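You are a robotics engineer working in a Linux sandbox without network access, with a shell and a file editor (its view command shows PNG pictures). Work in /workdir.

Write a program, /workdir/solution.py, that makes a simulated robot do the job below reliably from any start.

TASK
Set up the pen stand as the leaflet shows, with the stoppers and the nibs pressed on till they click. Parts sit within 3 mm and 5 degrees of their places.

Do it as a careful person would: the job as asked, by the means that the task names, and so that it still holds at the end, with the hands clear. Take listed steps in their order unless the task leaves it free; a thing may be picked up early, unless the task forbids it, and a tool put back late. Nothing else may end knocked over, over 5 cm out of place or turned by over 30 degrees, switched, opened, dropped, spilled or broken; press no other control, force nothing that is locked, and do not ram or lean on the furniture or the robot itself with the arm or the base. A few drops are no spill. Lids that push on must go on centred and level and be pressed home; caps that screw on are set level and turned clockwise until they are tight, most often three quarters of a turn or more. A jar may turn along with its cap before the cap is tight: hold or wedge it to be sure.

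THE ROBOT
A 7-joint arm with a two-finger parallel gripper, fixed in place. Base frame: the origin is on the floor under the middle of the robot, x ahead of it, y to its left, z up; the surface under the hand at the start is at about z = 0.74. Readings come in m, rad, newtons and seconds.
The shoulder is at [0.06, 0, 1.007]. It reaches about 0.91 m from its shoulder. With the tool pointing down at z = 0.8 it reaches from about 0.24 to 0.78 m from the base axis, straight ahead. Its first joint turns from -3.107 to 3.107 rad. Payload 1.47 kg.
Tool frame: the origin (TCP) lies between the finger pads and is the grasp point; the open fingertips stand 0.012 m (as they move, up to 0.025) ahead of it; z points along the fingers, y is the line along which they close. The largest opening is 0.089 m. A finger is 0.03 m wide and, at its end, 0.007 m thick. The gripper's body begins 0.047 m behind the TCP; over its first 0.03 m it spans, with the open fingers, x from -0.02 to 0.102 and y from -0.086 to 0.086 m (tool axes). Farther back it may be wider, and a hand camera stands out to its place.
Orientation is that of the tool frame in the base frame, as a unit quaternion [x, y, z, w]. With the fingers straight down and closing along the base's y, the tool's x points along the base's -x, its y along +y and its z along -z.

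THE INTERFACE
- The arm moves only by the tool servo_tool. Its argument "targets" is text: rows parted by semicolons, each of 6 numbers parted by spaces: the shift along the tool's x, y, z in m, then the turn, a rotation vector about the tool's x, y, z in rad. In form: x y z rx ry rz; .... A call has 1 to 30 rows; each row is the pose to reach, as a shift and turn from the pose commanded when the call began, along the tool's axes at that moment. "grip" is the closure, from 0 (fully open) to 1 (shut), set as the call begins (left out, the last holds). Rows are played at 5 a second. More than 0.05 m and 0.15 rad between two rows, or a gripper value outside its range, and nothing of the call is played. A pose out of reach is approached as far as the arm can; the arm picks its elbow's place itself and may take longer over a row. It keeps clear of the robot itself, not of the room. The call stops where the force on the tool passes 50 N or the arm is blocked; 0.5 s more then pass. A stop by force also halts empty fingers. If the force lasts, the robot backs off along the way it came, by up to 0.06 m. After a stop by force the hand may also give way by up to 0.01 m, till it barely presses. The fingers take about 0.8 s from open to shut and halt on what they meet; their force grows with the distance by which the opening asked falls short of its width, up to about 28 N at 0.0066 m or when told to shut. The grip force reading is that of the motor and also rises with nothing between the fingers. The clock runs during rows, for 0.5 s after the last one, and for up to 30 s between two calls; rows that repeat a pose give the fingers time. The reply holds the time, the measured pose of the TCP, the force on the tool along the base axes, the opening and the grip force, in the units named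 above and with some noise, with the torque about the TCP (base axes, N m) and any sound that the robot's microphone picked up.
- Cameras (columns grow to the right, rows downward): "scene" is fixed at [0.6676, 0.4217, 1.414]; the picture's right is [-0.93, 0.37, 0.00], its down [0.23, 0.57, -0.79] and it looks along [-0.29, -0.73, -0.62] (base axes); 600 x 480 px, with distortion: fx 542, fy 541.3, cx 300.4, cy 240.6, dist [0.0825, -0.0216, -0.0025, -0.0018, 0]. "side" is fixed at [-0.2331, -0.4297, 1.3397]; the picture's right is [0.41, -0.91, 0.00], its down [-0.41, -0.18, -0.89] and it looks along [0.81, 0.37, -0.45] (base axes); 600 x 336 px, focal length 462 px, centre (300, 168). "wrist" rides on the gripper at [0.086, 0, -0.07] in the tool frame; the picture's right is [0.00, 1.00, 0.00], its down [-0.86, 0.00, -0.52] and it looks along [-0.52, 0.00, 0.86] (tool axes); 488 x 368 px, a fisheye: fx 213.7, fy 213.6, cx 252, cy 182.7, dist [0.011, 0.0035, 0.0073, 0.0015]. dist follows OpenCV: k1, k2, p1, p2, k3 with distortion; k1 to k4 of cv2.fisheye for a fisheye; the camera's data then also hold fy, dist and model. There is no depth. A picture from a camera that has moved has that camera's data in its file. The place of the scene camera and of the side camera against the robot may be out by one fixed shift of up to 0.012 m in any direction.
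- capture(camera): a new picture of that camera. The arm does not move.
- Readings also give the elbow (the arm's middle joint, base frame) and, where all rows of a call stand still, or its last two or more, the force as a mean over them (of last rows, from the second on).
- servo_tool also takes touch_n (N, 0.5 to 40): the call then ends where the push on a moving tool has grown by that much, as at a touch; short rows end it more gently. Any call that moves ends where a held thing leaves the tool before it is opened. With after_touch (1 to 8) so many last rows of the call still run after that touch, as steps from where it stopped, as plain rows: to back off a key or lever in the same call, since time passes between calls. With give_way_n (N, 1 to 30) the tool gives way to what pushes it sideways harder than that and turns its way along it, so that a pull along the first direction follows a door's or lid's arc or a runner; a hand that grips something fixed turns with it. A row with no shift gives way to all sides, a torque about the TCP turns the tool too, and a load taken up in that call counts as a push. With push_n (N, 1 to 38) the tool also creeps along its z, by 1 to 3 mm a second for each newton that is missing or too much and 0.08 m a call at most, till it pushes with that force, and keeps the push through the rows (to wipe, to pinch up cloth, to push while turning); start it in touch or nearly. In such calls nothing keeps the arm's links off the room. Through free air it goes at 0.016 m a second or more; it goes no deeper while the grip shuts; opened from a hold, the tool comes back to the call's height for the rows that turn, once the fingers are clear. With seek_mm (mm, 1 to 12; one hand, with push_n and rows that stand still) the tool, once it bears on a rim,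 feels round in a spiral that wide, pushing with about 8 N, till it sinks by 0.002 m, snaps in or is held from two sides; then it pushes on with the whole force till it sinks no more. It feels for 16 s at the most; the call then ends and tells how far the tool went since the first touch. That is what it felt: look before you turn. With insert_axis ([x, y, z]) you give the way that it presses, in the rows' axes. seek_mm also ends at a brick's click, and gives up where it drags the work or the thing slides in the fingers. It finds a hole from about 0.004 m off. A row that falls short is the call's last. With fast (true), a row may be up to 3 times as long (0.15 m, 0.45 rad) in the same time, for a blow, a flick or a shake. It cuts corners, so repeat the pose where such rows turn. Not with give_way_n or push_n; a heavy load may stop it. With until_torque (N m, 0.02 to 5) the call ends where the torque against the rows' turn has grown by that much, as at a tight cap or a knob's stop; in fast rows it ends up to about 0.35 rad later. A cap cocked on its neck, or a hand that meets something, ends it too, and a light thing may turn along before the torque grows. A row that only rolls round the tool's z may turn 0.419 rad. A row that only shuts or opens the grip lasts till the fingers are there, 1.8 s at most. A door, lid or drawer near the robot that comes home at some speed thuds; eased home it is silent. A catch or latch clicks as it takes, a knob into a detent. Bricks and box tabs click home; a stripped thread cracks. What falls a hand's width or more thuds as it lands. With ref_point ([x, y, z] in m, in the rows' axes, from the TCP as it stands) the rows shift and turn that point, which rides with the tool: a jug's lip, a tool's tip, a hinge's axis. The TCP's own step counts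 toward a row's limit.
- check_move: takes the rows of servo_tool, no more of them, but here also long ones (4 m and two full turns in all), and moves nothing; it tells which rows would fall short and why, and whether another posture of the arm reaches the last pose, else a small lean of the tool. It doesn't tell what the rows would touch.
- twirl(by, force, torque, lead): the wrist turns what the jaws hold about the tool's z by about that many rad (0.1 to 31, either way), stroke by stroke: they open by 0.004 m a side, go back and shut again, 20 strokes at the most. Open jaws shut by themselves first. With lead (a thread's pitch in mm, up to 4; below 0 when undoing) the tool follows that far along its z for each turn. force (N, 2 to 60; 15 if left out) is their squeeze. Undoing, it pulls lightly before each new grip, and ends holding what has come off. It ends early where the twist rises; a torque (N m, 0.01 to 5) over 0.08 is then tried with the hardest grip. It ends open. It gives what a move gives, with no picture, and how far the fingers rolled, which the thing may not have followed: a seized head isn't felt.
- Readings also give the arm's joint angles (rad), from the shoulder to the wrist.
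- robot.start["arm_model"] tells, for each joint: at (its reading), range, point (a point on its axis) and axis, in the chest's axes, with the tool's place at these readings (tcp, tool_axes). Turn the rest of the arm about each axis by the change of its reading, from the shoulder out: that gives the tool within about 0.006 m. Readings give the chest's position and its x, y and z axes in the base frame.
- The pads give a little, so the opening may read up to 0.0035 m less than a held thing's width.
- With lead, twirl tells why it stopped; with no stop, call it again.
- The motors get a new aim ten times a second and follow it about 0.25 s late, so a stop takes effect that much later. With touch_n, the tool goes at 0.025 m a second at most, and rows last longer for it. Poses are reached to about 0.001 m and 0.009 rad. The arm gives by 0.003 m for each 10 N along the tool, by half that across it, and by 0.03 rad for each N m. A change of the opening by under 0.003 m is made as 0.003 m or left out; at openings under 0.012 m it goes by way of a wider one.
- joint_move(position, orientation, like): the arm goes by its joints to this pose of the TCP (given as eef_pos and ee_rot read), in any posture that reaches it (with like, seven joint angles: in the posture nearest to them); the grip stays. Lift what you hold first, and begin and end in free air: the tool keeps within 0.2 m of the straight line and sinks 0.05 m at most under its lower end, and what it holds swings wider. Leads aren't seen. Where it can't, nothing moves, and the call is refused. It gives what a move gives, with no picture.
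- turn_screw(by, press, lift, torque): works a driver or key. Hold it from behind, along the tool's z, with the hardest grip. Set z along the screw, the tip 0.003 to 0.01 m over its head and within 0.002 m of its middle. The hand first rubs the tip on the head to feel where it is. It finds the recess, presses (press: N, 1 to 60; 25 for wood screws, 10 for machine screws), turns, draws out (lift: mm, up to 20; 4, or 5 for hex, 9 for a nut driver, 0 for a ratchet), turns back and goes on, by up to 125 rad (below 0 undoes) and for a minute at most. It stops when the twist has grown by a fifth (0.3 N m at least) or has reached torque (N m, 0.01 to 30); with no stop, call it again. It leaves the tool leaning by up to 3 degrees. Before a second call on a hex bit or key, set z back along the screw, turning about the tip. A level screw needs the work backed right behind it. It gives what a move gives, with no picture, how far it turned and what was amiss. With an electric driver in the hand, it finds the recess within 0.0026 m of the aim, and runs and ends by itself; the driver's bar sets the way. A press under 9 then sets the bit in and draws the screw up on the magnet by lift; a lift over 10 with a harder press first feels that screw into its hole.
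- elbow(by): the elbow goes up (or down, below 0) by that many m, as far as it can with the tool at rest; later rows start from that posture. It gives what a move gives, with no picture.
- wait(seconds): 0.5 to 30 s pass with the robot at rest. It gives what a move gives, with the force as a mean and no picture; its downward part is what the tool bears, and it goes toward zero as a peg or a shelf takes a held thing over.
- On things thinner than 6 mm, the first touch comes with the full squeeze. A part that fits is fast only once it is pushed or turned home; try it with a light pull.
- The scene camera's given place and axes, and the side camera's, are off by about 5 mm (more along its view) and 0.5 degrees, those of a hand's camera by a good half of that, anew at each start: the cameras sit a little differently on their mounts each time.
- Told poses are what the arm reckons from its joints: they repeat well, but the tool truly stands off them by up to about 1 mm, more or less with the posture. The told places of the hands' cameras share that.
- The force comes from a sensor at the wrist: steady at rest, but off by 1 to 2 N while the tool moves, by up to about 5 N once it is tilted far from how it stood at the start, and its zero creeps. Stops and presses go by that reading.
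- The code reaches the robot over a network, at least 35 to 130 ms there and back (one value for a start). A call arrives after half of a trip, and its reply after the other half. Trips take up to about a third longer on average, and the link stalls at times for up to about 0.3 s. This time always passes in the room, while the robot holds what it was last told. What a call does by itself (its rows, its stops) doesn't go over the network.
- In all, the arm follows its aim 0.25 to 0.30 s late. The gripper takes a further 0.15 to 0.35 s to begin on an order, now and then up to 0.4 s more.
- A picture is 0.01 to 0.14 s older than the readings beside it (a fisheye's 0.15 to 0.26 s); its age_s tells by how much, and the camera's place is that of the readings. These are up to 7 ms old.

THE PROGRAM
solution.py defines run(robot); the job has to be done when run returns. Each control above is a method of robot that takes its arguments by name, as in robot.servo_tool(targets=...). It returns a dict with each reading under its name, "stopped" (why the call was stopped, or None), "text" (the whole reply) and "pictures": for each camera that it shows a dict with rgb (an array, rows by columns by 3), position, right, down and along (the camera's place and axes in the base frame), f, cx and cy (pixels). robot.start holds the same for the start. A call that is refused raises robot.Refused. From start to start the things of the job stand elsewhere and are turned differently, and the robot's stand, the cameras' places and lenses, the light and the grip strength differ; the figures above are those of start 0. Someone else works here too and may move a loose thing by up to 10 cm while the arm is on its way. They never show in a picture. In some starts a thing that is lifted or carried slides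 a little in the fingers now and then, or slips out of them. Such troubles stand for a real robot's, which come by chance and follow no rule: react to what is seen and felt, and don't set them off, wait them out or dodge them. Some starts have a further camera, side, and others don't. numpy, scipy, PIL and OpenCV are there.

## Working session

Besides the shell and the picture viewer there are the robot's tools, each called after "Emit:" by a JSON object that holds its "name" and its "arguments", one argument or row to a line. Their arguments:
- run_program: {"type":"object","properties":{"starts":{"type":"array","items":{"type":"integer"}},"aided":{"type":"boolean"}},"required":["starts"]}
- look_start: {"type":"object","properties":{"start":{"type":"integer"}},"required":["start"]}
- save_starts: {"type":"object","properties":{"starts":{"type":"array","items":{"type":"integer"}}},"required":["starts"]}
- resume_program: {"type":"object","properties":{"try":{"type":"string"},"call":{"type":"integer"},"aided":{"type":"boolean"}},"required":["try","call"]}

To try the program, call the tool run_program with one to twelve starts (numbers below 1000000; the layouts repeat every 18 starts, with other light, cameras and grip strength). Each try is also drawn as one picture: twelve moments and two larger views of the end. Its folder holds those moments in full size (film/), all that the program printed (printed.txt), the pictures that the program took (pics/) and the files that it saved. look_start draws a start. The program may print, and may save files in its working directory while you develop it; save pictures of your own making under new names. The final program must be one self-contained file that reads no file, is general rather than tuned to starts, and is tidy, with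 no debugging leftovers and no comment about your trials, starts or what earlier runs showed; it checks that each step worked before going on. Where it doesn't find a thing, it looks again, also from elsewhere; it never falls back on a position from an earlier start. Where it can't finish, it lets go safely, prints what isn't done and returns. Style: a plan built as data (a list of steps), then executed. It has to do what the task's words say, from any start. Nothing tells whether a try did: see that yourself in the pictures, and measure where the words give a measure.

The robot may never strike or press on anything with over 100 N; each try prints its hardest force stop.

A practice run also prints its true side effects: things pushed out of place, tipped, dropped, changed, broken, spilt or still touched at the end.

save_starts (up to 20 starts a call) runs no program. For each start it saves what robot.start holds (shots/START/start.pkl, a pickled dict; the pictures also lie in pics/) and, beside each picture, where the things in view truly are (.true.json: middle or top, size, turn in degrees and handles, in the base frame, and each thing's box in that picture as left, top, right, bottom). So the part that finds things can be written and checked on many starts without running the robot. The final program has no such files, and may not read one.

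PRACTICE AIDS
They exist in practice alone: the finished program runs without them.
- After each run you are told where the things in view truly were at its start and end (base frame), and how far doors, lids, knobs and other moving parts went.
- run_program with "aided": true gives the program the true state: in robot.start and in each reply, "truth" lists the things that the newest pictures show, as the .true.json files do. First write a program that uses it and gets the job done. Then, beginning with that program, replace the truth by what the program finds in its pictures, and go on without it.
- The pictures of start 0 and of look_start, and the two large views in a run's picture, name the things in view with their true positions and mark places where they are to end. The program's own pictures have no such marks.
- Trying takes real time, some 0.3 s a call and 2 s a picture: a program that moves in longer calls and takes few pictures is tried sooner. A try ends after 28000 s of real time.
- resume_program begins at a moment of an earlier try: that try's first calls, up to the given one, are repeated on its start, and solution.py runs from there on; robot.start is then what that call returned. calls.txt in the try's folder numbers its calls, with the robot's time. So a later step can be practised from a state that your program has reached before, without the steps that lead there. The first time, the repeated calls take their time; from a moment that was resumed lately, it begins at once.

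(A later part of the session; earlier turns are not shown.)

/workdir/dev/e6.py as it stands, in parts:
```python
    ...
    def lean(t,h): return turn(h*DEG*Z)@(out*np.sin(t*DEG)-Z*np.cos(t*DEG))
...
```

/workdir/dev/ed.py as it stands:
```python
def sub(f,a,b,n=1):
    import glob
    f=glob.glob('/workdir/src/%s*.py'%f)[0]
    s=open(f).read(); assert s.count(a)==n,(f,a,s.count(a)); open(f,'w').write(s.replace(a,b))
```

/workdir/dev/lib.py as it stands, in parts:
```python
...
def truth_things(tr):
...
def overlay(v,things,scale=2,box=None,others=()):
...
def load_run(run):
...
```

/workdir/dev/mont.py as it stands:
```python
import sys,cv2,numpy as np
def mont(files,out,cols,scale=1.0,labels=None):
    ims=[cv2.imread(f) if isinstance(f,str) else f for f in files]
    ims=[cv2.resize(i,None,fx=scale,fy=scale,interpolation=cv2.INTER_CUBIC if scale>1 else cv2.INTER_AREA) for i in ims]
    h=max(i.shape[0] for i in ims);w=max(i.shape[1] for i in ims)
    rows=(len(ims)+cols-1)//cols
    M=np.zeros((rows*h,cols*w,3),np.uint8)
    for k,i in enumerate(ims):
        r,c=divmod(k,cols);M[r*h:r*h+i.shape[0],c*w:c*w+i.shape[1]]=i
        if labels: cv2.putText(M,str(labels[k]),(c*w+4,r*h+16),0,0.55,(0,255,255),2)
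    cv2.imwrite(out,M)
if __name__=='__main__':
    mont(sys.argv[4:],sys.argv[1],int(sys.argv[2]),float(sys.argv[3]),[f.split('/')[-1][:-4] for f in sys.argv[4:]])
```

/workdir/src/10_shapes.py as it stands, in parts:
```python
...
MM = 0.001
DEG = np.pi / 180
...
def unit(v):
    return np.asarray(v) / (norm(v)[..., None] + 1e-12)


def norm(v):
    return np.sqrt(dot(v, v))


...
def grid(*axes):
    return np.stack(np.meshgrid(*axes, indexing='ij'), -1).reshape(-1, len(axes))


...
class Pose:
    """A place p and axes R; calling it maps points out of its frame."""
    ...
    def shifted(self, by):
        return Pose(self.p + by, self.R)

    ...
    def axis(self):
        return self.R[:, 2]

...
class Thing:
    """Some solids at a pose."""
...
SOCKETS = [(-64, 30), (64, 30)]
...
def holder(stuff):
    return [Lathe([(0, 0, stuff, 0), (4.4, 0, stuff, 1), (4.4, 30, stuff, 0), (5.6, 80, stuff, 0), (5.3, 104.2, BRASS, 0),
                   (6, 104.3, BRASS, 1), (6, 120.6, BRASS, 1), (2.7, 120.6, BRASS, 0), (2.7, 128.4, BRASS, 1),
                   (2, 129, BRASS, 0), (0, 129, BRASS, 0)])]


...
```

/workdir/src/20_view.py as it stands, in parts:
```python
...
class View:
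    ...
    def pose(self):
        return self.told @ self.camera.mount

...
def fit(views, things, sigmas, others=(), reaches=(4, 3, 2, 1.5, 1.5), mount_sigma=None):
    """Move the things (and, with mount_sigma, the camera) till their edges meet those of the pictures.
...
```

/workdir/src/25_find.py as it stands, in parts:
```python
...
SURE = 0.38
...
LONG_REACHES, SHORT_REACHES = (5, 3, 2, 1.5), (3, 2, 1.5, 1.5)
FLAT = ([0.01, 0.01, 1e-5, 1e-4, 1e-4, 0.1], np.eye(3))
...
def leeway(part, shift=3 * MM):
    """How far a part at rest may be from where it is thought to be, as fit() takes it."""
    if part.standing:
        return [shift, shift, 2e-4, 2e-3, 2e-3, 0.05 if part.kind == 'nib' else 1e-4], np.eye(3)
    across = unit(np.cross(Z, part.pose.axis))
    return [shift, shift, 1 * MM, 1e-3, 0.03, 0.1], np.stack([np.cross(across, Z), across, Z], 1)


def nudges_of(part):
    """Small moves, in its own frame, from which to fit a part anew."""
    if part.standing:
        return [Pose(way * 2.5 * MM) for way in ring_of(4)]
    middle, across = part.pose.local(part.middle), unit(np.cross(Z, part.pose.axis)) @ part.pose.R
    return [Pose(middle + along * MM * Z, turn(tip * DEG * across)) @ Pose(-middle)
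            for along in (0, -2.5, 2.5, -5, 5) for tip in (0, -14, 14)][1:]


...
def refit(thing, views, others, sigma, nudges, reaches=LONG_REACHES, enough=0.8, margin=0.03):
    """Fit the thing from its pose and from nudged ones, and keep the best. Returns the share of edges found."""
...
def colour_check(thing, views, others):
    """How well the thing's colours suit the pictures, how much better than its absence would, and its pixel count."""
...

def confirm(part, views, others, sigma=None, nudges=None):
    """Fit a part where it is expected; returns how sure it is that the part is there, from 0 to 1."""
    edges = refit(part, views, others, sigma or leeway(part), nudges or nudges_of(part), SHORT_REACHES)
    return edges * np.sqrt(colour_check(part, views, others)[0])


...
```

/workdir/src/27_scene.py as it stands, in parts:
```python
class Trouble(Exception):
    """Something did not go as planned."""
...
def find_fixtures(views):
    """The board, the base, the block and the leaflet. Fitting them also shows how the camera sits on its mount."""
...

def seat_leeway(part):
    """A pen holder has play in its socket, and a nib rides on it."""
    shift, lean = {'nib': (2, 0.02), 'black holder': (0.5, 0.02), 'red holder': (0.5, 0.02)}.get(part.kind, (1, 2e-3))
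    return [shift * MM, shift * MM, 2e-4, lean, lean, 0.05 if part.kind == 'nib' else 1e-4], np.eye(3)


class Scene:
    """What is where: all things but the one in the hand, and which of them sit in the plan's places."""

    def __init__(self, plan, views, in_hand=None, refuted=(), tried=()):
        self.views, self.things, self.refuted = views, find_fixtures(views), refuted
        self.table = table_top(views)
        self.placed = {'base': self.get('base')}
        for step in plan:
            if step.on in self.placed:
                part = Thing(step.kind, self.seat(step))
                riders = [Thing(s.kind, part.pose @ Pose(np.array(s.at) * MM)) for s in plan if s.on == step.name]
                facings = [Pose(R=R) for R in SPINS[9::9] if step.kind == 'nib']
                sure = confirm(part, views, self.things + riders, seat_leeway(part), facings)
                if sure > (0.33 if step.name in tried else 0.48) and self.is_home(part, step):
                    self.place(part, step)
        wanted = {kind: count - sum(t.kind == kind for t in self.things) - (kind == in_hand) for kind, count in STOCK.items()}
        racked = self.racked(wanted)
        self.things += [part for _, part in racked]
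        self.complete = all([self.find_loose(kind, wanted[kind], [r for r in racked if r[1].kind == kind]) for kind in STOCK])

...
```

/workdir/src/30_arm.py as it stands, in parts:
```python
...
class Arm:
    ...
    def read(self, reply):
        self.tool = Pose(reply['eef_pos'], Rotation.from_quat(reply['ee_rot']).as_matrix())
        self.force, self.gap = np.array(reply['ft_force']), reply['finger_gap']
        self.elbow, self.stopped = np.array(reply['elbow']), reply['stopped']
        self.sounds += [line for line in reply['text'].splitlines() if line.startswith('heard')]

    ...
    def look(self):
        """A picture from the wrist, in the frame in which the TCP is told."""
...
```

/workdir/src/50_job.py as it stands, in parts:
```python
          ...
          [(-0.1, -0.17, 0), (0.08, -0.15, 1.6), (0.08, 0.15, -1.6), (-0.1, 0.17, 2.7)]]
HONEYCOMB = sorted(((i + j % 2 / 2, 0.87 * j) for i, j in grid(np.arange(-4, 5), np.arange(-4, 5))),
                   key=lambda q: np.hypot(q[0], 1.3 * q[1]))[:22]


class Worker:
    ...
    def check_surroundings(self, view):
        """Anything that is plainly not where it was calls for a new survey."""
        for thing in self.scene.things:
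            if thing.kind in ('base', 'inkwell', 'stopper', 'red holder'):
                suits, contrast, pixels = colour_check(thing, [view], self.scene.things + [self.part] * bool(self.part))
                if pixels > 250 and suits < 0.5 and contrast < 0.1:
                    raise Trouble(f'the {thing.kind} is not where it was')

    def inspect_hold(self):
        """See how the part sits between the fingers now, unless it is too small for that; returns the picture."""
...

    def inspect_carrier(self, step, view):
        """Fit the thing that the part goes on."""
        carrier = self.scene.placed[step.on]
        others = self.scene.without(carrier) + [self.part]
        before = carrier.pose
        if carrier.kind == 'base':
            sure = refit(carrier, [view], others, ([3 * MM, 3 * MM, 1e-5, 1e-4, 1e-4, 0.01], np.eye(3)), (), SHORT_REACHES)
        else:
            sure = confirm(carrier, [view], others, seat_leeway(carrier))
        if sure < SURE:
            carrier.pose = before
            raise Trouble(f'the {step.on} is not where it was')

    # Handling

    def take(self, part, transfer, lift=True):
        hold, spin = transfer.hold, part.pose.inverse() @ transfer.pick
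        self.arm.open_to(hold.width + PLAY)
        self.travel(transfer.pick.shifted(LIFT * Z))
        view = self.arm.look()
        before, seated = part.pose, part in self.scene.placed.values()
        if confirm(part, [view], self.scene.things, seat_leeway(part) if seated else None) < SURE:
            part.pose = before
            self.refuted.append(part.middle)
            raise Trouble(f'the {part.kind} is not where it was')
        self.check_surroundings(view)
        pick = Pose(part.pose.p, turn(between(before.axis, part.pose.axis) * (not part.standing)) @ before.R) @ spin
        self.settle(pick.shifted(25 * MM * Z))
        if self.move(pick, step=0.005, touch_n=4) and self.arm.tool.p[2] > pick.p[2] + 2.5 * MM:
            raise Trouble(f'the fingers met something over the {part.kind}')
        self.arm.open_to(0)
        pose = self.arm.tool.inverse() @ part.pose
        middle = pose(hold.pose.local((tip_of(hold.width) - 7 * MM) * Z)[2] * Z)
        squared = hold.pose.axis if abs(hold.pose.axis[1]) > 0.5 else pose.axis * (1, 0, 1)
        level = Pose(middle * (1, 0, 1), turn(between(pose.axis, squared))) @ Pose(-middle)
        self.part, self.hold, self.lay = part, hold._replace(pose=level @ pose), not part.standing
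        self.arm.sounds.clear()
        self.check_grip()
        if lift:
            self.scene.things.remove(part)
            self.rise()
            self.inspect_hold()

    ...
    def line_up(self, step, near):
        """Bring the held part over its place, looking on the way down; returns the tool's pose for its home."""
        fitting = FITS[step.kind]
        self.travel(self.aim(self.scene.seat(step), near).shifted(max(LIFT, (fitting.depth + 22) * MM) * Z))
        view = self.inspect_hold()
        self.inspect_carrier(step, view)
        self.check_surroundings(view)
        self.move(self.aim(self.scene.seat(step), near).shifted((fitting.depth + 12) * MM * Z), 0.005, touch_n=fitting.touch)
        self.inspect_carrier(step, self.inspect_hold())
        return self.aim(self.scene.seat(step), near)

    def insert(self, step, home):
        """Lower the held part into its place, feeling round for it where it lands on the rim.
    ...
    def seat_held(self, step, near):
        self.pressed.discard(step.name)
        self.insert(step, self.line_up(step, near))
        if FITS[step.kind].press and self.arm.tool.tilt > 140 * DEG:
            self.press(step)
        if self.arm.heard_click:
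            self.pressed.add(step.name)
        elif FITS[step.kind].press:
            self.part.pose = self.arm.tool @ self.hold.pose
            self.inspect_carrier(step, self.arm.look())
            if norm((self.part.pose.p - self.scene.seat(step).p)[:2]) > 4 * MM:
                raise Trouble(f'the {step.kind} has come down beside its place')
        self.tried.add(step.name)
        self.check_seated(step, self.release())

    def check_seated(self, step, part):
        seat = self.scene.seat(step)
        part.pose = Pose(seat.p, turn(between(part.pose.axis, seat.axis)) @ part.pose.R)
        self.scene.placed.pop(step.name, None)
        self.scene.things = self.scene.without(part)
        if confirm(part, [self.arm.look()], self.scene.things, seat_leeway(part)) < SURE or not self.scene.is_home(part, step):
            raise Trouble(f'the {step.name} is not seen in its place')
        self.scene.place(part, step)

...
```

View /workdir/runs/019_start55/film.png

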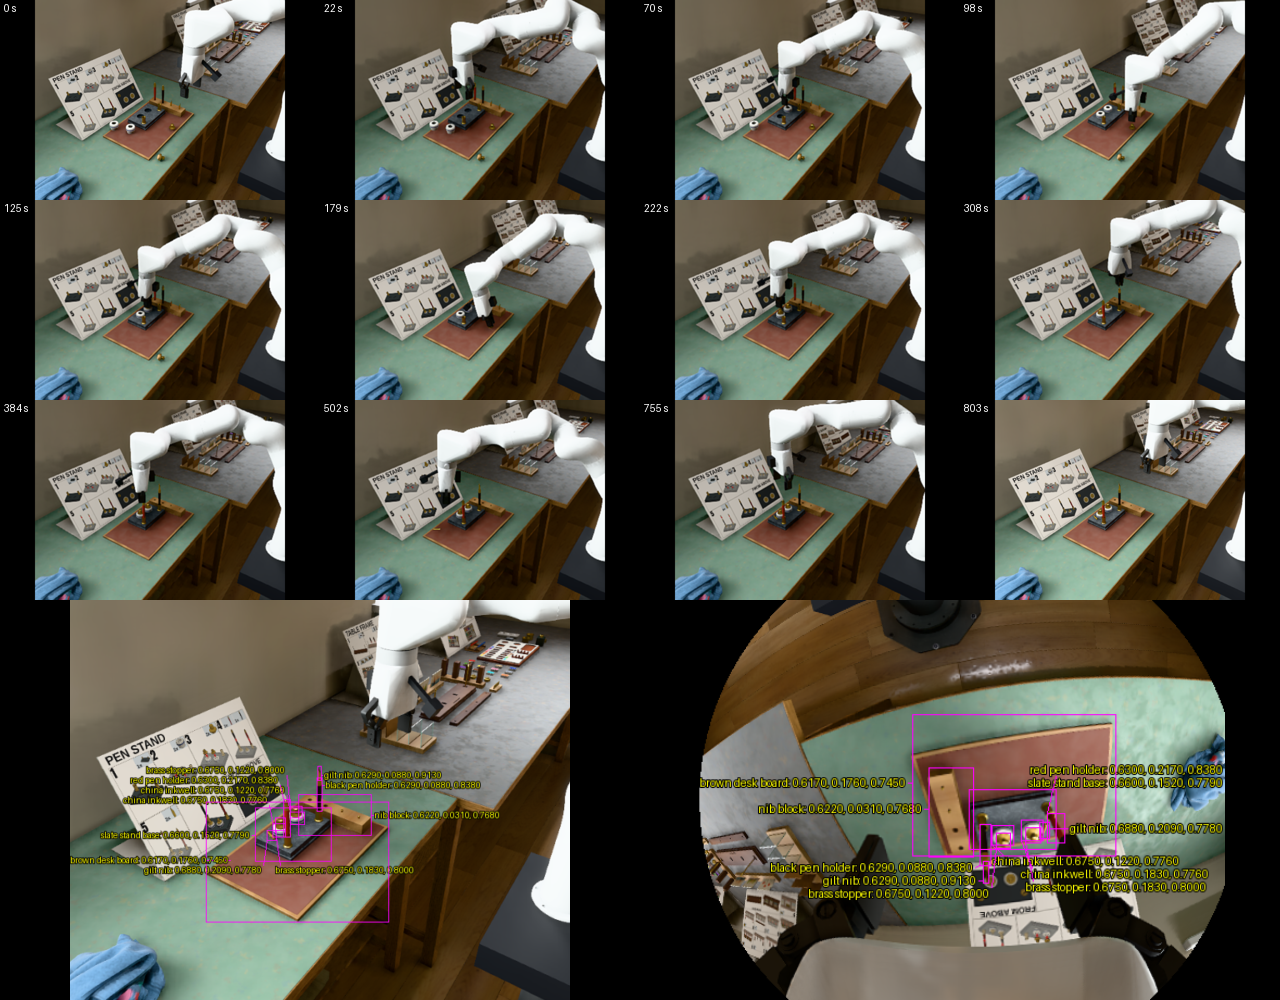

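```bash
cd /workdir; grep -nE 'red holder@|#2(2|3|4|5)[0-9] t' runs/019_start55/trace.txt | grep -vE 'T\(cost' | sed -n 8,50p | sed -E 's/ j\([^)]*\)//; s/stopped in row.*/TOUCH/' | cut -c1-150; sed -n '759,800p' runs/019_start55/trace.txt | grep -vE 'colour|capture|hold |> inspect|> check_sur' | sed -E 's/stopped in row.*/TOUCH/' | cut -c1-150
```

```text
447:  hold (-0.1 0.2 126.4) (-0.001 -0.001 -1.000) red holder@(696.5 32.2 866.1) t0.2 h-90 [err(-0.5 0.2 0.1) t0 y90]
454:    refit 0.64 moved(0.0 0.0 0.3) red holder@(629.6 216.1 893.9) t0.3 h-70 [err(-0.4 0.1 0.9) t1 y110]
455:    hold (-0.1 0.2 126.1) (-0.001 -0.001 -1.000) red holder@(629.6 216.1 893.9) t0.3 h-70 [err(-0.4 0.1 0.9) t1 y110]
462:    refit 0.75 moved(0.1 0.1 -0.0) red holder@(629.9 215.7 883.8) t0.2 h-70 [err(-0.1 0.7 0.8) t1 y110]
463:    hold (-0.0 0.1 126.1) (-0.001 -0.001 -1.000) red holder@(629.9 215.7 883.8) t0.2 h-70 [err(-0.1 0.7 0.8) t1 y110]
473:   = red holder@(630.3 217.0 839.1) t0.6 h-70 [err(0.3 2.0 -43.9) t1 y110]
474:  > check_seated red holder red holder@(630.3 217.0 839.1) t0.6 h-70 [err(0.3 2.0 -43.9) t1 y110] cpu271
476:   refit 0.77 moved(-0.3 0.7 0.0) red holder@(629.2 216.5 838.3) t0.3 h-70 [err(0.2 -0.5 0.3) t0 y110]
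540:   #220 t318 r2  (630.4 87.3 922.7) lean0 F(0.2 -0.1 8.3) gap8.0 gf28  
541:   #221 t319 r2  (630.5 86.9 922.8) lean0 F(0.5 0.0 5.4) gap8.0 gf28  
542:   #222 t320 r2  (630.4 86.9 922.9) lean0 F(0.2 0.1 2.0) gap8.0 gf28  
545:   #223 t321 r1 grip=0.775 (630.0 86.8 921.2) lean1 F(0.2 -0.2 -0.3) gap19.8 gf0  
546:   #224 t323 r6  (630.1 86.6 966.3) lean1 F(0.4 -0.2 -0.4) gap19.8 gf0  
557:  #226 t328 r1 grip=0.775 (630.1 86.6 966.1) lean1 F(0.1 -0.2 -0.4) gap19.8 gf0  
558:  #227 t335 r30  (578.0 51.4 991.0) lean0 F(0.2 0.1 -0.3) gap19.8 gf0  
559:  #228 t340 r24  (546.5 31.9 854.0) lean0 F(0.1 0.2 -0.2) gap19.8 gf0  
566:  #230 t342 r3  (547.1 31.0 834.6) lean0 F(0.1 -0.1 -0.1) gap19.8 gf0  
567:  #231 t344 r7 touch_n=4 (548.0 30.9 808.9) lean0 F(0.1 -0.2 -0.2) gap19.8 gf0  
568:  #232 t346 r1 grip=1 (548.0 30.9 808.9) lean0 F(0.1 0.0 -0.2) gap8.0 gf28  
569:  #233 t348 r6  (547.7 30.7 854.6) lean0 F(0.1 -0.3 -0.6) gap8.0 gf28  
577:   #235 t354 r30  (625.5 210.4 967.5) lean0 F(-0.2 -0.6 -0.1) gap8.0 gf28  
578:   #236 t355 r3  (628.5 217.7 967.2) lean0 F(0.2 -0.2 -0.2) gap8.0 gf28  
583:    refit 0.68 moved(1.3 2.2 0.0) red holder@(631.2 218.4 838.3) t0.4 h-70 [err(2.2 2.4 0.3) t0 y110]
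587:   #238 t358 r6 touch_n=2 (631.0 218.0 942.8) lean0 F(-0.1 0.1 -0.1) gap8.0 gf28  
592:    refit 0.70 moved(0.0 0.1 -0.0) red holder@(631.6 219.3 838.3) t0.9 h-70 [err(2.6 3.3 0.3) t0 y110]
597:   #240 t359 r2  (632.3 219.9 943.4) lean0 F(0.0 -0.2 -0.4) gap8.0 gf28  
598:   #241 t361 r10 touch_n=2 (632.9 219.3 931.8) lean0 F(0.4 -0.1 0.4) gap8.0 gf28 TOUCH
599:   #242 t362 r2  (632.3 219.8 941.9) lean1 F(0.2 0.2 -0.2) gap8.0 gf28  
600:   #243 t363 r2  (633.3 220.3 941.7) lean0 F(-0.1 0.1 -0.3) gap8.0 gf28  
601:   #244 t364 r2  (634.2 220.7 942.0) lean0 F(0.0 0.0 -0.5) gap8.0 gf28  
602:   #245 t365 r2  (633.4 221.7 941.8) lean0 F(0.0 0.2 -0.1) gap8.0 gf28  
603:   #246 t367 r10 touch_n=2 (633.9 220.8 923.1) lean0 F(0.1 0.0 0.2) gap8.0 gf28 TOUCH
605:   #247 t368 r2  (633.6 221.6 923.1) lean0 F(0.2 0.2 3.4) gap8.0 gf28  
606:   #248 t369 r2  (634.4 220.8 923.0) lean0 F(0.1 0.5 5.8) gap8.0 gf28  
607:   #249 t370 r2  (634.4 220.7 922.9) lean1 F(0.3 0.6 8.3) gap8.0 gf28  
608:   #250 t371 r2  (634.6 221.3 922.9) lean1 F(0.2 0.0 10.3) gap8.0 gf28  
609:   #251 t372 r2  (634.8 221.2 922.8) lean1 F(0.5 0.5 12.6) gap8.0 gf28  
610:   #252 t373 r2  (634.4 220.8 922.7) lean1 F(0.5 0.7 15.2) gap8.0 gf28  
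611:   #253 t374 r2  (634.4 221.5 922.6) lean0 F(0.5 0.6 17.0) gap8.0 gf28  
612:   #254 t375 r2  (633.8 220.9 920.7) lean0 F(1.3 0.9 16.9) gap8.0 gf28  
613:   #255 t376 r2  (634.0 220.9 919.9) lean0 F(1.1 0.7 18.8) gap8.0 gf28  
614:   #256 t377 r2  (634.5 220.6 919.4) lean0 F(1.0 1.0 20.3) gap8.0 gf28  
615:   #257 t378 r2  (634.1 220.9 918.8) lean0 F(1.1 0.9 21.4) gap8.0 gf28  
> advance right nib cpu506
 > seat_held right nib (619.9 236.5 913.9)t96 cpu506
  > line_up right nib (619.9 236.5 913.9)t96 cpu506
   #312 t518 r30  (561.9 216.1 959.1) lean79 j(-0.3 -1.0 1.6 -0.9) F(0.3 0.8 -0.3) gap8.0 gf28  
   #313 t520 r7  (619.7 236.3 958.6) lean84 j(-0.3 -1.1 1.7 -1.0) F(-0.1 0.6 0.0) gap8.0 gf28  
    refit 0.69 moved(0.0 0.1 -0.1) red holder@(629.3 217.0 838.3) t0.6 h90 [err(-0.7 0.0 0.3) t0 y108]
    confirm 0.69 
   #315 t522 r6 touch_n=2 (620.1 237.6 934.5) lean84 j(-0.3 -1.1 1.7 -0.9) F(-0.2 0.5 -0.3) gap8.0 gf28  
    refit 0.62 moved(0.5 0.4 0.0) red holder@(629.7 218.2 838.3) t1.4 h90 [err(-0.3 1.2 0.3) t0 y108]
    confirm 0.61 
   = (620.0 239.4 913.8)t96
  > insert right nib (620.0 239.4 913.8)t96 cpu519
   #317 t523 r2  (619.8 239.4 934.0) lean84 j(-0.3 -1.1 1.7 -0.9) F(-0.2 0.4 -0.1) gap8.0 gf28  
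   #318 t525 r10 touch_n=2 (620.2 239.1 921.6) lean84 j(-0.3 -1.1 1.7 -0.9) F(-0.1 0.6 1.0) gap8.0 gf28 TOUCH
   #319 t526 r2  (619.9 239.4 932.1) lean84 j(-0.3 -1.1 1.7 -0.9) F(0.0 0.9 -0.4) gap8.0 gf28  
   #320 t527 r2  (619.0 240.7 932.9) lean84 j(-0.3 -1.1 1.7 -0.9) F(-0.1 0.7 -0.1) gap8.0 gf28  
   #321 t529 r10 touch_n=2 (619.1 240.6 921.8) lean85 j(-0.3 -1.1 1.7 -0.9) F(-0.4 0.7 0.9) gap8.0 gf28 TOUCH
   #322 t530 r2  (619.2 240.8 932.1) lean83 j(-0.3 -1.1 1.7 -0.9) F(-0.3 0.7 -0.2) gap8.0 gf27  
   #323 t531 r2  (621.0 238.4 932.0) lean84 j(-0.3 -1.1 1.7 -0.9) F(-0.2 0.6 -0.1) gap8.0 gf28  
   #324 t532 r2  (620.6 236.9 932.2) lean84 j(-0.3 -1.1 1.7 -0.9) F(-0.2 0.7 0.0) gap8.0 gf28  
   #325 t533 r2  (620.9 238.4 932.9) lean84 j(-0.3 -1.1 1.7 -0.9) F(-0.2 0.6 -0.1) gap8.0 gf28  
   #326 t534 r10 touch_n=2 (620.9 238.5 921.9) lean84 j(-0.3 -1.1 1.7 -0.9) F(-0.2 0.6 0.6) gap8.0 gf28 TOUCH
   #327 t536 r2  (621.0 237.2 931.9) lean84 j(-0.3 -1.1 1.7 -0.9) F(-0.1 0.6 -0.2) gap8.0 gf28  
   #328 t536 r2  (617.8 239.8 932.0) lean84 j(-0.3 -1.1 1.7 -0.9) F(-0.2 0.4 0.2) gap8.0 gf28  
   #329 t538 r10 touch_n=2 (617.9 240.0 921.9) lean84 j(-0.3 -1.1 1.7 -0.9) F(-0.3 0.9 1.0) gap8.0 gf28 TOUCH
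   #330 t539 r2  (617.8 240.4 932.2) lean84 j(-0.3 -1.1 1.7 -0.9) F(-0.2 0.6 -0.4) gap8.0 gf28  
   #331 t540 r2  (621.9 240.2 932.1) lean84 j(-0.3 -1.1 1.7 -1.0) F(-0.4 0.8 -0.1) gap8.0 gf28  
   #332 t541 r2  (621.0 240.9 932.0) lean84 j(-0.3 -1.1 1.7 -0.9) F(-0.3 0.5 -0.1) gap8.0 gf28  
```

```bash
cd /workdir; sed -n '800,900p' runs/019_start55/trace.txt | grep -E 'TOUCH|stopped in|refit|!|grip=|= nib' | sed -E 's/ j\([^)]*\)//; s/stopped in row.*/TOUCH/' | cut -c1-130 | head -24
cat > dev/g1.py <<'E'
import re,sys,glob,numpy as np
V=lambda s:np.array(s.split(),float)
for run in sorted(glob.glob('runs/01[7-9]_*')+glob.glob('runs/0[2-9]*')):
    try: L=open(run+'/trace.txt').read().splitlines()
    except: continue
    rel={};out='';last=None;cur=None;aim=None;n=0
    for i,l in enumerate(L):
        m=re.search(r'#\d+ t\d+ r\d+ ?(\S*) \(([-\d. ]+)\) lean(\d+)',l)
        if m:
            last=V(m.group(2))
            if cur and 'nib' in cur and 'stopped in row' in l: n+=1; touch=last
        m=re.search(r'> insert (\w+ \w+) \(([-\d. ]+)\)',l)
        if m: cur=m.group(1); aim=V(m.group(2)); n=0
        m=re.search(r'> check_seated (black|red) holder \w+ holder@\(([-\d. ]+)\)',l)
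        if m: rel['left nib' if m.group(1)=='black' else 'right nib']=V(m.group(2))
        if 'snap' in l and cur in rel:
            out+=' | rel%s aim%s n%d'%((rel[cur]-last)[:2].round(1),(aim-last)[:2].round(1),n); cur=None
    print(run[5:],out)
E
python3 dev/g1.py
```

```text
   #333 t543 r10 touch_n=2 (620.6 240.7 921.8) lean84 F(0.0 0.7 0.8) gap8.0 gf28 TOUCH
   #337 t548 r10 touch_n=2 (619.2 238.0 922.1) lean84 F(-0.2 0.7 0.8) gap8.0 gf28 TOUCH
   #340 t552 r10 touch_n=2 (621.6 239.2 921.9) lean84 F(0.0 0.3 0.8) gap8.0 gf28 TOUCH
   #343 t555 r9 touch_n=2 (618.0 241.4 922.1) lean84 F(-0.1 0.6 0.7) gap8.0 gf28 TOUCH
   #346 t560 r10 touch_n=2 (620.3 242.4 913.0) lean84 F(-0.1 0.6 0.9) gap8.0 gf28 TOUCH
   refit 0.67 moved(-0.2 -0.1 0.0) red holder@(628.9 218.1 838.3) t1.5 h90 [err(-1.1 2.1 0.3) t1 y108]
   #348 t561 r1 grip=0.775 (620.2 242.4 912.9) lean84 F(-0.2 0.7 0.0) gap19.8 gf0  ['heard: thud']
   = nib@(629.8 222.6 912.5) t0.2 h-65 [err(-0.2 0.6 -0.5) t3 y-172]
   refit 0.63 moved(-1.1 -1.4 -0.0) nib@(627.4 218.1 913.3) t0.9 h-65 [err(-1.6 130.1 0.3) t0 y114]
  #351 t564 r1 grip=0.78 (620.0 242.5 957.7) lean84 F(-0.4 0.5 0.1) gap19.8 gf0  
  refit 0.39 moved(1.6 1.2 -0.0) nib@(629.0 219.3 913.3) t0.9 h-65 [err(0.0 131.3 0.3) t0 y114]
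  !  the nib is not where it was
 !  the nib is not where it was
 #354 t571 r1 grip=0.775 (627.9 218.5 984.7) lean1 F(0.0 0.2 -0.1) gap19.8 gf0  
 #358 t582 r1 grip=0 (450.4 100.0 1070.1) lean0 F(-0.1 0.1 -0.1) gap89.0 gf0  
  !  no nib can be reached
 !  no nib can be reached
 #372 t643 r1 grip=0 (449.9 101.0 1071.0) lean0 F(-0.2 0.1 0.1) gap89.0 gf0  
017_start0  | rel[-0.7 -3.1] aim[-1.4 -2.6] n4 | rel[1.1 1.1] aim[2.4 0. ] n1
017_start3  | rel[-1.1 -0.4] aim[-1.   0.2] n1 | rel[-1.   1.2] aim[-1.5  0. ] n1
018_start23  | rel[-0.3 -0.2] aim[-0.1  0.2] n1 | rel[2.3 0.8] aim[-0.9 -0.2] n1
018_start26  | rel[ 0.  -0.9] aim[ 0.2 -0.6] n1 | rel[-0.2 -0.3] aim[-0.5 -0.7] n1
018_start45  | rel[0.5 0.3] aim[0.2 0.8] n3
018_start47  | rel[-1.1  1.9] aim[-1.3  4. ] n3 | rel[-0.3  0.2] aim[-2.  -0.9] n1
018_start49 
018_start51  | rel[-3.2 -1. ] aim[-3.4 -1.1] n1 | rel[ 0.6 -0.4] aim[ 0.5 -0.3] n1
019_start55  | rel[-1.1  1.6] aim[-1.   0.9] n3
019_start56  | rel[3.6 2. ] aim[-0.7 -0.2] n1 | rel[0.7 0.6] aim[-0.9 -0.1] n1
019_start58  | rel[1.4 1. ] aim[-0.3  0.6] n1 | rel[1.  0.1] aim[0.  0.1] n1
019_start60 
019_start61  | rel[4.5 1.1] aim[ 0. -1.] n1 | rel[2.5 1.8] aim[0.  0.2] n1
019_start65  | rel[ 0.1 -0.1] aim[-0.9 -0.4] n1 | rel[1.6 0.1] aim[ 0.8 -0.3] n1
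019_start70  | rel[ 0.2 -0.1] aim[-0.2  0.3] n1 | rel[ 0.4 -0.5] aim[-1. -1.] n1
019_start71  | rel[1.6 0.8] aim[ 0.5 -0.2] n1 | rel[-0.7 -0.6] aim[ 0.1 -0.3] n1
```

```bash
cd /workdir; cat > dev/g2.py <<'E'
from lib import *
import re
def peg_cases():
    Vv=lambda s:np.array(s.split(),float)*MM
    for run in sorted(glob.glob('runs/01[7-9]_*')+glob.glob('runs/0[2-9]*')):
        try: L=open(run+'/trace.txt').read().splitlines(); V=load_run(run[5:])
        except Exception as e: continue
        cur=None; base=None; hold=None
        for i,l in enumerate(L):
            m=re.search(r'base@\(([-\d. ]+)\) t([\d.]+) h([-\d]+)',l)
            if m: base=Vv(m.group(1)),float(m.group(3))
            m=re.search(r'> (insert|line_up) (left|right) nib',l)
            if m and (m.group(1)=='line_up' or run<'runs/019'): cur=m.group(2); ns=[]
            m=re.search(r'#(\d+) capture',l)
            if m and cur:
                ns.append(int(m.group(1)))
                if len(ns)==2:
                    kind='black holder' if cur=='left' else 'red holder'; cur=None
                    yield run[5:],kind,[V[n] for n in ns],V
if __name__=='__main__':
    ims=[]
    for run,kind,vs,V in peg_cases():
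        T=truth_things(vs[1].truth); h=[t for t in T if t.kind==kind]
        if h and len(ims)<16 and run>'019':
            h=h[0]; h.pose=h.pose.shifted((0.774-h.pose.p[2])*Z)
            ims.append(overlay(vs[1],[],4,(h.pose(.105*Z),36)))
    cv2.imwrite('pics/a.png',np.vstack([np.hstack(ims[i:i+4]) for i in range(0,len(ims)//4*4,4)]))
E
python3 dev/g2.py
```

```text
(no output)
```

View /workdir/pics/a.png

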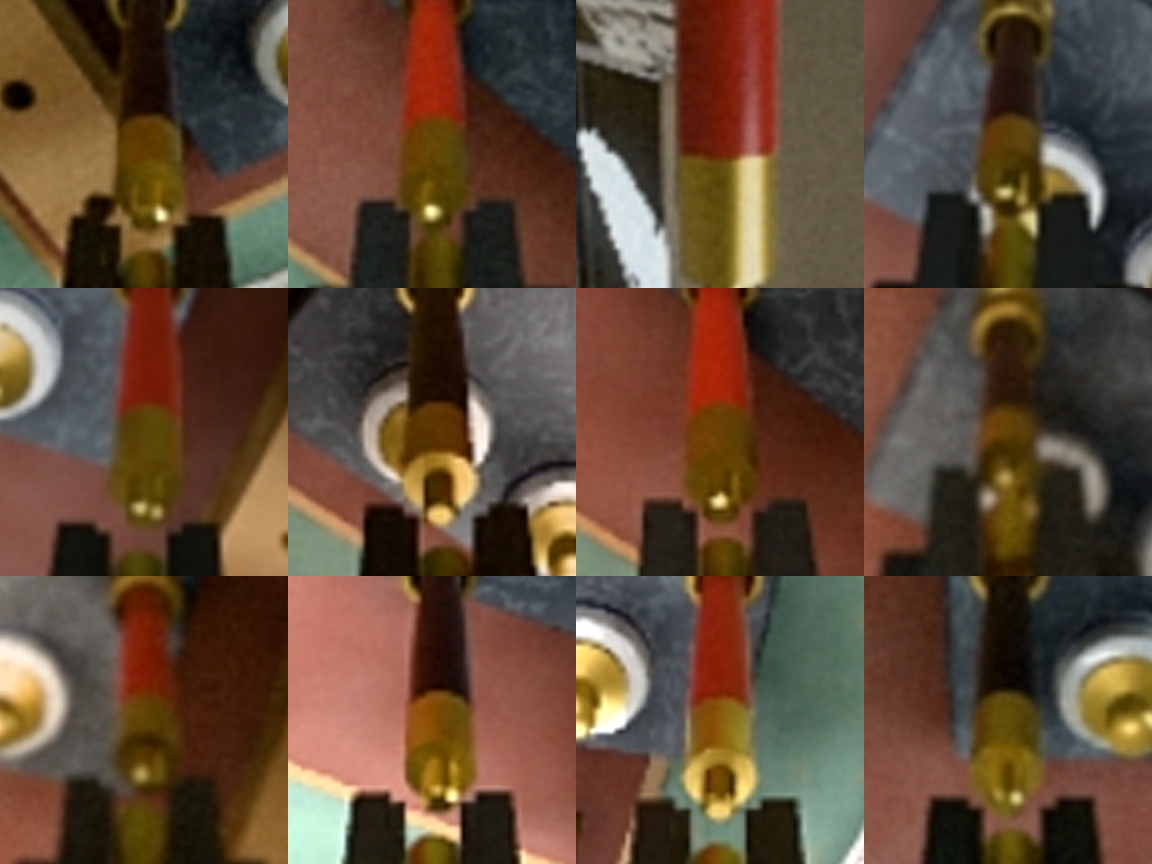

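```bash
cd /workdir; cat > dev/g3.py <<'E'
from g2 import *
res={}
for run,kind,vs,V in peg_cases():
    T=truth_things(vs[1].truth); h=[t for t in T if t.kind==kind]; b=[t for t in T if t.kind=='base']
    if not h or not b or '71' in run: continue
    h,b=h[0],b[0]; b.pose=Pose([*b.pose.p[:2],.75],b.pose.R); true=h.pose.p[:2]
    others=[t for t in T if t.kind in('inkwell','stopper','board')]
    tool=vs[1].hand.pose; out=unit((h.pose.p-vs[1].pose.p)*(1,1,0)); A=np.stack([out[:2],np.cross(Z,out)[:2]])
    fit(vs,[b],[FLAT],others,(3,2,1.5))
    seat=Pose(b.pose(np.array([*SOCKETS[kind[0]=='r'],24])*MM),b.pose.R)
    def rec(k,p): res.setdefault(k,[]).append([*(A@(p.pose(.1206*Z)[:2]-true)*1000),h.truth['tilt']])
    rec('socket',Thing(kind,seat))
    for name,sh,le,views in (('a',.5,.02,vs[1:]),('b',.3,.01,vs[1:]),('c',.5,.02,vs),('d',.3,.005,vs),('e',.3,.01,vs)):
        p=Thing(kind,seat); fit(views,[p],[([sh*MM,sh*MM,2e-4,le,le,1e-4],np.eye(3))],others+[b],SHORT_REACHES); rec(name,p)
for k,v in res.items():
    v=np.array(v); print(k,len(v),'mean',v[:,:2].mean(0).round(2),'sd',v[:,:2].std(0).round(2),'max',np.abs(v[:,:2]).max(0).round(1))
print(np.array(res['socket']).round(1).T); print(np.array(res['c']).round(1).T[:2])
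E
python3 dev/g3.py
```

```text
socket 28 mean [1.23 4.71] sd [ 5.85 23.65] max [ 31.3 127.5]
a 28 mean [1.06 4.62] sd [ 5.85 23.37] max [ 31.2 126. ]
b 28 mean [1.08 4.64] sd [ 5.92 23.5 ] max [ 31.6 126.7]
c 28 mean [1.08 4.64] sd [ 6.09 23.69] max [ 32.6 127.7]
d 28 mean [1.14 4.63] sd [ 6.03 23.65] max [ 32.2 127.4]
e 28 mean [1.12 4.63] sd [ 6.08 23.69] max [ 32.5 127.7]
[[ -0.6  -1.   -0.4  -0.8   0.8   0.5   0.1  -0.8  -0.3   0.3  -0.4  31.3   0.3   1.5  -0.4  -0.4  -0.6   3.4   0.4   0.    0.2  -0.8   0.9   0.3  -0.1   1.5  -0.1
   -0.1]
 [  0.7   0.1  -0.5   0.    0.5  -0.4   1.2  -0.3   0.3   2.6  -0.9 127.5  -0.7   1.5   1.9   0.4   0.3  -1.8  -0.2  -0.2   0.7  -0.2  -0.4  -0.3   0.9  -0.2  -0.2
   -0.6]
 [  0.    0.    0.    0.    0.    0.    0.    0.    0.    0.    0.    1.    0.    0.    0.    0.    0.    0.    0.    0.    0.    0.    0.    0.    0.    0.    0.
    0. ]]
[[ -0.6  -0.5  -0.8  -0.9   0.5   0.4  -0.1  -0.7  -0.7  -0.   -0.2  32.6   0.1   0.4   0.2  -0.6  -0.4   1.7   0.1   0.1  -0.6  -0.5   0.2   0.1  -0.3   1.1  -0.
   -0.1]
 [  0.4   0.5  -0.5  -0.2  -0.1  -0.1   1.    0.5   0.4   1.   -0.9 127.7  -0.8   0.8   1.8   0.3  -0.   -1.6   0.2   0.4   0.6  -0.2  -0.5   0.1   1.   -0.6  -0.6
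   -0.7]]
```

```bash
cd /workdir; grep -h -A4 '^ *mount' runs/019_start*/trace.txt | grep base@ | cut -c1-60 | awk 'NR%3==1' | head -20; grep -E 'base@' runs/019_start71/trace.txt | cut -c1-100 | head -4;  grep -E 'holder@' runs/019_start71/trace.txt | grep refit | tail -8 | cut -c1-130
```

```text
 base@(659.8 152.3 752.8) t0.1 h90
 base@(659.6 152.4 752.8) t0.1 h90
 base@(659.7 152.4 752.7) t0.1 h90
 base@(635.7 314.9 752.9) t0.0 h-89
 base@(643.2 100.1 752.8) t0.1 h91
 base@(624.0 -119.5 753.1) t0.1 h-144
 base@(620.4 -117.2 753.0) t0.1 h-144
 base@(620.8 -115.0 753.0) t0.1 h-145
 base@(623.9 -122.7 753.0) t0.2 h-144
 base@(633.4 353.6 752.7) t0.1 h-82
 base@(576.8 195.8 752.7) t0.0 h7
 base@(647.3 178.2 753.0) t0.1 h-86
 base@(690.7 271.8 752.3) t0.1 h179
    refit 0.69 moved(-0.0 0.4 0.0) base@(690.7 272.2 752.3) t0.1 h180
    refit 0.66 moved(-0.3 -0.7 0.0) base@(690.3 271.6 752.3) t0.1 h179
    refit 0.71 moved(0.2 0.2 0.0) base@(690.5 271.8 752.3) t0.1 h180
   refit 0.90 moved(-0.0 -0.0 0.6) red holder@(704.8 100.4 866.0) t0.1 h-86 [err(-0.2 -0.6 1.0) t0 y94]
    refit 0.69 moved(0.1 -0.1 0.1) red holder@(626.0 243.4 893.7) t0.1 h-71 [err(0.0 -0.6 0.7) t0 y109]
    refit 0.77 moved(-0.0 0.1 -0.1) red holder@(627.0 241.8 883.3) t0.2 h-71 [err(0.0 -0.2 0.3) t0 y109]
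   refit 0.80 moved(0.1 0.1 -0.0) red holder@(627.5 242.0 837.8) t0.7 h-71 [err(0.5 0.0 -1.2) t1 y109]
    refit 0.59 moved(0.1 -0.1 -0.0) black holder@(755.4 241.7 837.6) t1.2 h-75 [err(0.4 -0.3 1.6) t1 y104]
    refit 0.68 moved(-0.0 0.0 -0.0) black holder@(755.6 241.9 837.6) t1.4 h-75 [err(0.6 -0.1 1.6) t1 y104]
    refit 0.83 moved(-0.1 -0.3 0.0) red holder@(627.5 242.2 837.8) t0.8 h-71 [err(0.5 0.2 -1.2) t1 y109]
    refit 0.77 moved(-2.2 0.8 0.0) red holder@(626.2 242.5 837.8) t1.6 h-71 [err(-0.8 0.5 -1.2) t1 y109]
```

```bash
cd /workdir; cat > dev/g4.py <<'E'
from lib import *
for run in sys.argv[1:]:
    V=load_run(run); vs=[V[c['n']] for c in V.log[:5]]; s=run[4:]
    for sig in ([.01,.01,3e-4,2e-3,2e-3,.1],[.01,.01,1e-3,.015,.015,.1]):
        NEARLY_FLAT=(sig,np.eye(3)); V.cam.mount=Pose()
        b=find_fixtures(vs)[1]; s+=' | z%.1f tilt%s'%(b.pose.p[2]*1000,(b.pose.axis[:2]/DEG).round(2))
    print(s,flush=True)
E
python3 dev/g4.py 019_start71 019_start70 019_start55 019_start56 019_start58 > /tmp/a.txt & python3 dev/g4.py 019_start60 019_start61 019_start65 018_start23 018_start26 > /tmp/b.txt; wait; cat /tmp/a.txt /tmp/b.txt
```

```text
start71 | z749.3 tilt[ 0.1  -0.03] | z749.3 tilt[ 0.1  -0.03]
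start70 | z749.9 tilt[-0.    0.02] | z749.9 tilt[-0.    0.02]
start55 | z749.7 tilt[-0.04 -0.02] | z749.7 tilt[-0.04 -0.02]
start56 | z749.7 tilt[-0.03 -0.02] | z749.7 tilt[-0.03 -0.02]
start58 | z749.7 tilt[-0.04 -0.06] | z749.7 tilt[-0.04 -0.06]
start60 | z749.8 tilt[ 0.   -0.01] | z749.8 tilt[ 0.   -0.01]
start61 | z749.8 tilt[-0.04 -0.04] | z749.8 tilt[-0.04 -0.04]
start65 | z749.8 tilt[-0.04  0.01] | z749.8 tilt[-0.04  0.01]
start23 | z749.9 tilt[-0.03 -0.  ] | z749.9 tilt[-0.03 -0.  ]
start26 | z750.0 tilt[-0.01 -0.05] | z750.0 tilt[-0.01 -0.05]
```

```bash
cd /workdir; sed -i 's/        NEARLY_FLAT=/        import lib; lib.NEARLY_FLAT=/; s/for sig in (\[.01,.01,3e-4,2e-3,2e-3,.1\],/for sig in ([.01,.01,5e-4,6e-3,6e-3,.1],/' dev/g4.py
python3 dev/g4.py 019_start71 019_start70 019_start55 019_start56 019_start58 > /tmp/a.txt & python3 dev/g4.py 019_start60 019_start61 019_start65 018_start23 018_start26 > /tmp/b.txt; wait; cat /tmp/a.txt /tmp/b.txt
```

```text
start71 | z748.7 tilt[ 0.39 -0.27] | z748.3 tilt[ 0.5  -0.52]
start70 | z749.9 tilt[-0.02  0.08] | z749.9 tilt[-0.03  0.1 ]
start55 | z749.6 tilt[-0.16 -0.1 ] | z749.5 tilt[-0.22 -0.14]
start56 | z749.5 tilt[-0.14 -0.09] | z749.4 tilt[-0.23 -0.11]
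start58 | z749.6 tilt[-0.14 -0.15] | z749.5 tilt[-0.18 -0.19]
start60 | z749.7 tilt[ 0.01 -0.11] | z749.6 tilt[-0.   -0.25]
start61 | z749.7 tilt[-0.46 -0.25] | z749.6 tilt[-1.02 -0.42]
start65 | z749.6 tilt[-0.12  0.03] | z749.6 tilt[-0.15  0.05]
start23 | z749.9 tilt[-0.11 -0.01] | z749.9 tilt[-0.14 -0.01]
start26 | z749.9 tilt[-0.02 -0.18] | z749.9 tilt[-0.03 -0.24]
```

```bash
cd /workdir; python3 - <<'E'
import sys; sys.path.insert(0,'dev')
from ed import sub
sub('25','''def confirm(part, views, others, sigma=None, nudges=None):
    """Fit a part where it is expected; returns how sure it is that the part is there, from 0 to 1."""
    edges = refit(part, views, others, sigma or leeway(part), nudges or nudges_of(part), SHORT_REACHES)
    return edges * np.sqrt(colour_check(part, views, others)[0])
''','''def confirm(part, views, others, seated=False, nudges=()):
    """Fit a part where it is expected; returns how sure it is that the part is there, from 0 to 1."""
    sigma, nudges = (seat_leeway(part), nudges) if seated else (leeway(part), nudges_of(part))
    edges = refit(part, views, others, sigma, nudges, SHORT_REACHES)
    suits, contrast, _ = colour_check(part, views, others)
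    return edges * np.sqrt(suits) * np.clip(1 + 2 * contrast, 0, 1)
''')
s=open('src/27_scene.py').read(); a=s.index('def seat_leeway'); b=s.index('class Scene'); f=s[a:b]
open('src/27_scene.py','w').write(s[:a]+s[b:])
f=f.replace("{'nib': (2, 0.02)","{'nib': (1, 0.02)")
sub('25','def nudges_of(part):',f+'def nudges_of(part):')
sub('27','self.things + riders, seat_leeway(part), facings)','self.things + riders, True, facings)')
sub('50','self.scene.things, seat_leeway(part) if seated else None) < SURE','self.scene.things, seated) < SURE')
sub('50','self.scene.things, seat_leeway(part)) < SURE or','self.scene.things, seated=True) < SURE or')
s=open('src/50_job.py').read(); a=s.index('    def inspect_carrier'); b=s.index('    # Handling')
s=s[:a]+'''    def inspect_carrier(self, step, views):
        """Fit the base, and then, from its place on the base, the thing that the held part goes on."""
        base, carrier = self.scene.placed['base'], self.scene.placed[step.on]
        others, before = self.scene.things + [self.part], base.pose
        sure = refit(base, views, others, ([3 * MM, 3 * MM, 1e-5, 1e-4, 1e-4, 0.01], np.eye(3)), (), SHORT_REACHES)
        if sure < 0.45:
            base.pose = before
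        if carrier is not base:
            carrier.pose = self.scene.seat(next(s for s in self.plan if s.name == step.on))
            sure = confirm(carrier, views, others, seated=True)
        if sure < SURE:
            raise Trouble(f'the {step.on} is not where it was')

'''+s[b:]
open('src/50_job.py','w').write(s)
sub('50','''        view = self.inspect_hold()
        self.inspect_carrier(step, view)
        self.check_surroundings(view)
''','''        view = self.inspect_hold()
        self.inspect_carrier(step, [view])
        self.check_surroundings(view)
''')
sub('50','self.inspect_carrier(step, self.inspect_hold())','self.inspect_carrier(step, [view, self.inspect_hold()])')
sub('50','''            self.part.pose = self.arm.tool @ self.hold.pose
            self.inspect_carrier(step, self.arm.look())
            if norm((self.part.pose.p - self.scene.seat(step).p)[:2]) > 4 * MM:
''','''            if norm(((self.arm.tool @ self.hold.pose).p - self.scene.seat(step).p)[:2]) > 4.5 * MM:
''')
sub('50','''HONEYCOMB = sorted(((i + j % 2 / 2, 0.87 * j) for i, j in grid(np.arange(-4, 5), np.arange(-4, 5))),
                   key=lambda q: np.hypot(q[0], 1.3 * q[1]))[:22]
''','''HONEYCOMB = sorted(((i + j % 2 / 2, 0.87 * j) for i, j in grid(np.arange(-2, 3), np.arange(-2, 3))),
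                   key=lambda q: np.hypot(q[0], 1.1 * q[1]))[:13]
''')
E
cat > dev/g5.py <<'E'
from lib import *
import re
rows={}
for run in sorted(glob.glob('runs/01[7-9]_*')):
    L=open(run+'/trace.txt').read().splitlines(); V=load_run(run[5:])
    for i,l in enumerate(L):
        m=re.search(r'> check_seated (\w+ \w+) ',l)
        if not m or '60' in run: continue
        n=int(re.search(r'#(\d+)',L[i+1]).group(1)); v=V[n]; T=[t for t in truth_things(v.truth) if t.truth['tilt']<3]
        for t in T:
            if t.kind=='base': t.pose=Pose([*t.pose.p[:2],.75],t.pose.R)
            if t.kind=='block': t.pose=Pose([*t.pose.p[:2],.75],t.pose.R)
        name=m.group(1); kind=name if 'holder' in name else name.split()[1]; tool=v.hand.pose
        def near(k):
            c=[t for t in T if k in t.kind and norm((t.middle-tool.p)[:2])<.015]; return c[0] if c else None
        def score(tag,part,others):
            e=refit(part,[v],others,seat_leeway(part),(),SHORT_REACHES); s,c,_=colour_check(part,[v],others); rows.setdefault(tag,[]).append((e,s,c,e*s**.5*np.clip(1+2*c,0,1)))
        t=near(kind.split()[-1])
        if t:
            if 'holder' in kind: t.pose=Pose([*t.pose.p[:2],.774],t.pose.R)
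            score(kind.split()[-1]+' present',t,[o for o in T if o is not t])
        if 'holder' in kind and t: score('nib absent',Thing('nib',t.pose.shifted(.1206*Z)),T)
        if kind=='nib' and not t and near('holder'): h=near('holder'); score('nib absent',Thing('nib',Pose([*h.pose.p[:2],.8946],tool.R@np.diag([1,-1,-1]) if tool.tilt>3 else np.eye(3))),T)
        if kind=='inkwell' and t: score('stopper absent',Thing('stopper',t.pose.shifted(.026*Z)),T); t.pose=t.pose.shifted(-.008*Z); score('inkwell high',t,[o for o in T if o is not t])
        if kind=='stopper' and t: t.pose=t.pose.shifted(-.006*Z); score('stopper high',t,[o for o in T if o is not t and o is not near('inkwell')])
for k,v in rows.items():
    v=np.array(v); print(k,len(v),'min',v.min(0).round(2),'med',np.median(v,0).round(2),'max',v.max(0).round(2))
E
python3 dev/g5.py
```

```text
inkwell present 30 min [0.67 0.75 0.04 0.62] med [0.84 0.87 0.35 0.77] max [0.93 0.91 0.49 0.86]
stopper absent 30 min [ 0.12  0.06 -0.89  0.  ] med [ 0.2   0.1  -0.77  0.  ] max [ 0.35  0.24 -0.5   0.  ]
inkwell high 30 min [ 0.38  0.71 -0.03  0.34] med [0.45 0.81 0.24 0.4 ] max [0.52 0.87 0.46 0.46]
stopper present 29 min [0.5  0.95 0.83 0.5 ] med [0.73 0.99 0.92 0.72] max [0.87 1.   0.96 0.87]
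stopper high 29 min [0.2  0.87 0.79 0.19] med [0.54 0.97 0.96 0.53] max [0.74 1.   0.99 0.74]
holder present 28 min [0.59 0.78 0.33 0.58] med [0.74 0.94 0.82 0.71] max [0.86 0.97 0.95 0.84]
nib absent 30 min [ 0.11  0.31 -0.65  0.  ] med [ 0.25  0.38 -0.57  0.  ] max [ 0.56  0.9  -0.06  0.47]
nib present 26 min [ 0.52  0.62 -0.02  0.49] med [0.72 0.82 0.28 0.65] max [0.9  0.97 0.65 0.85]
```

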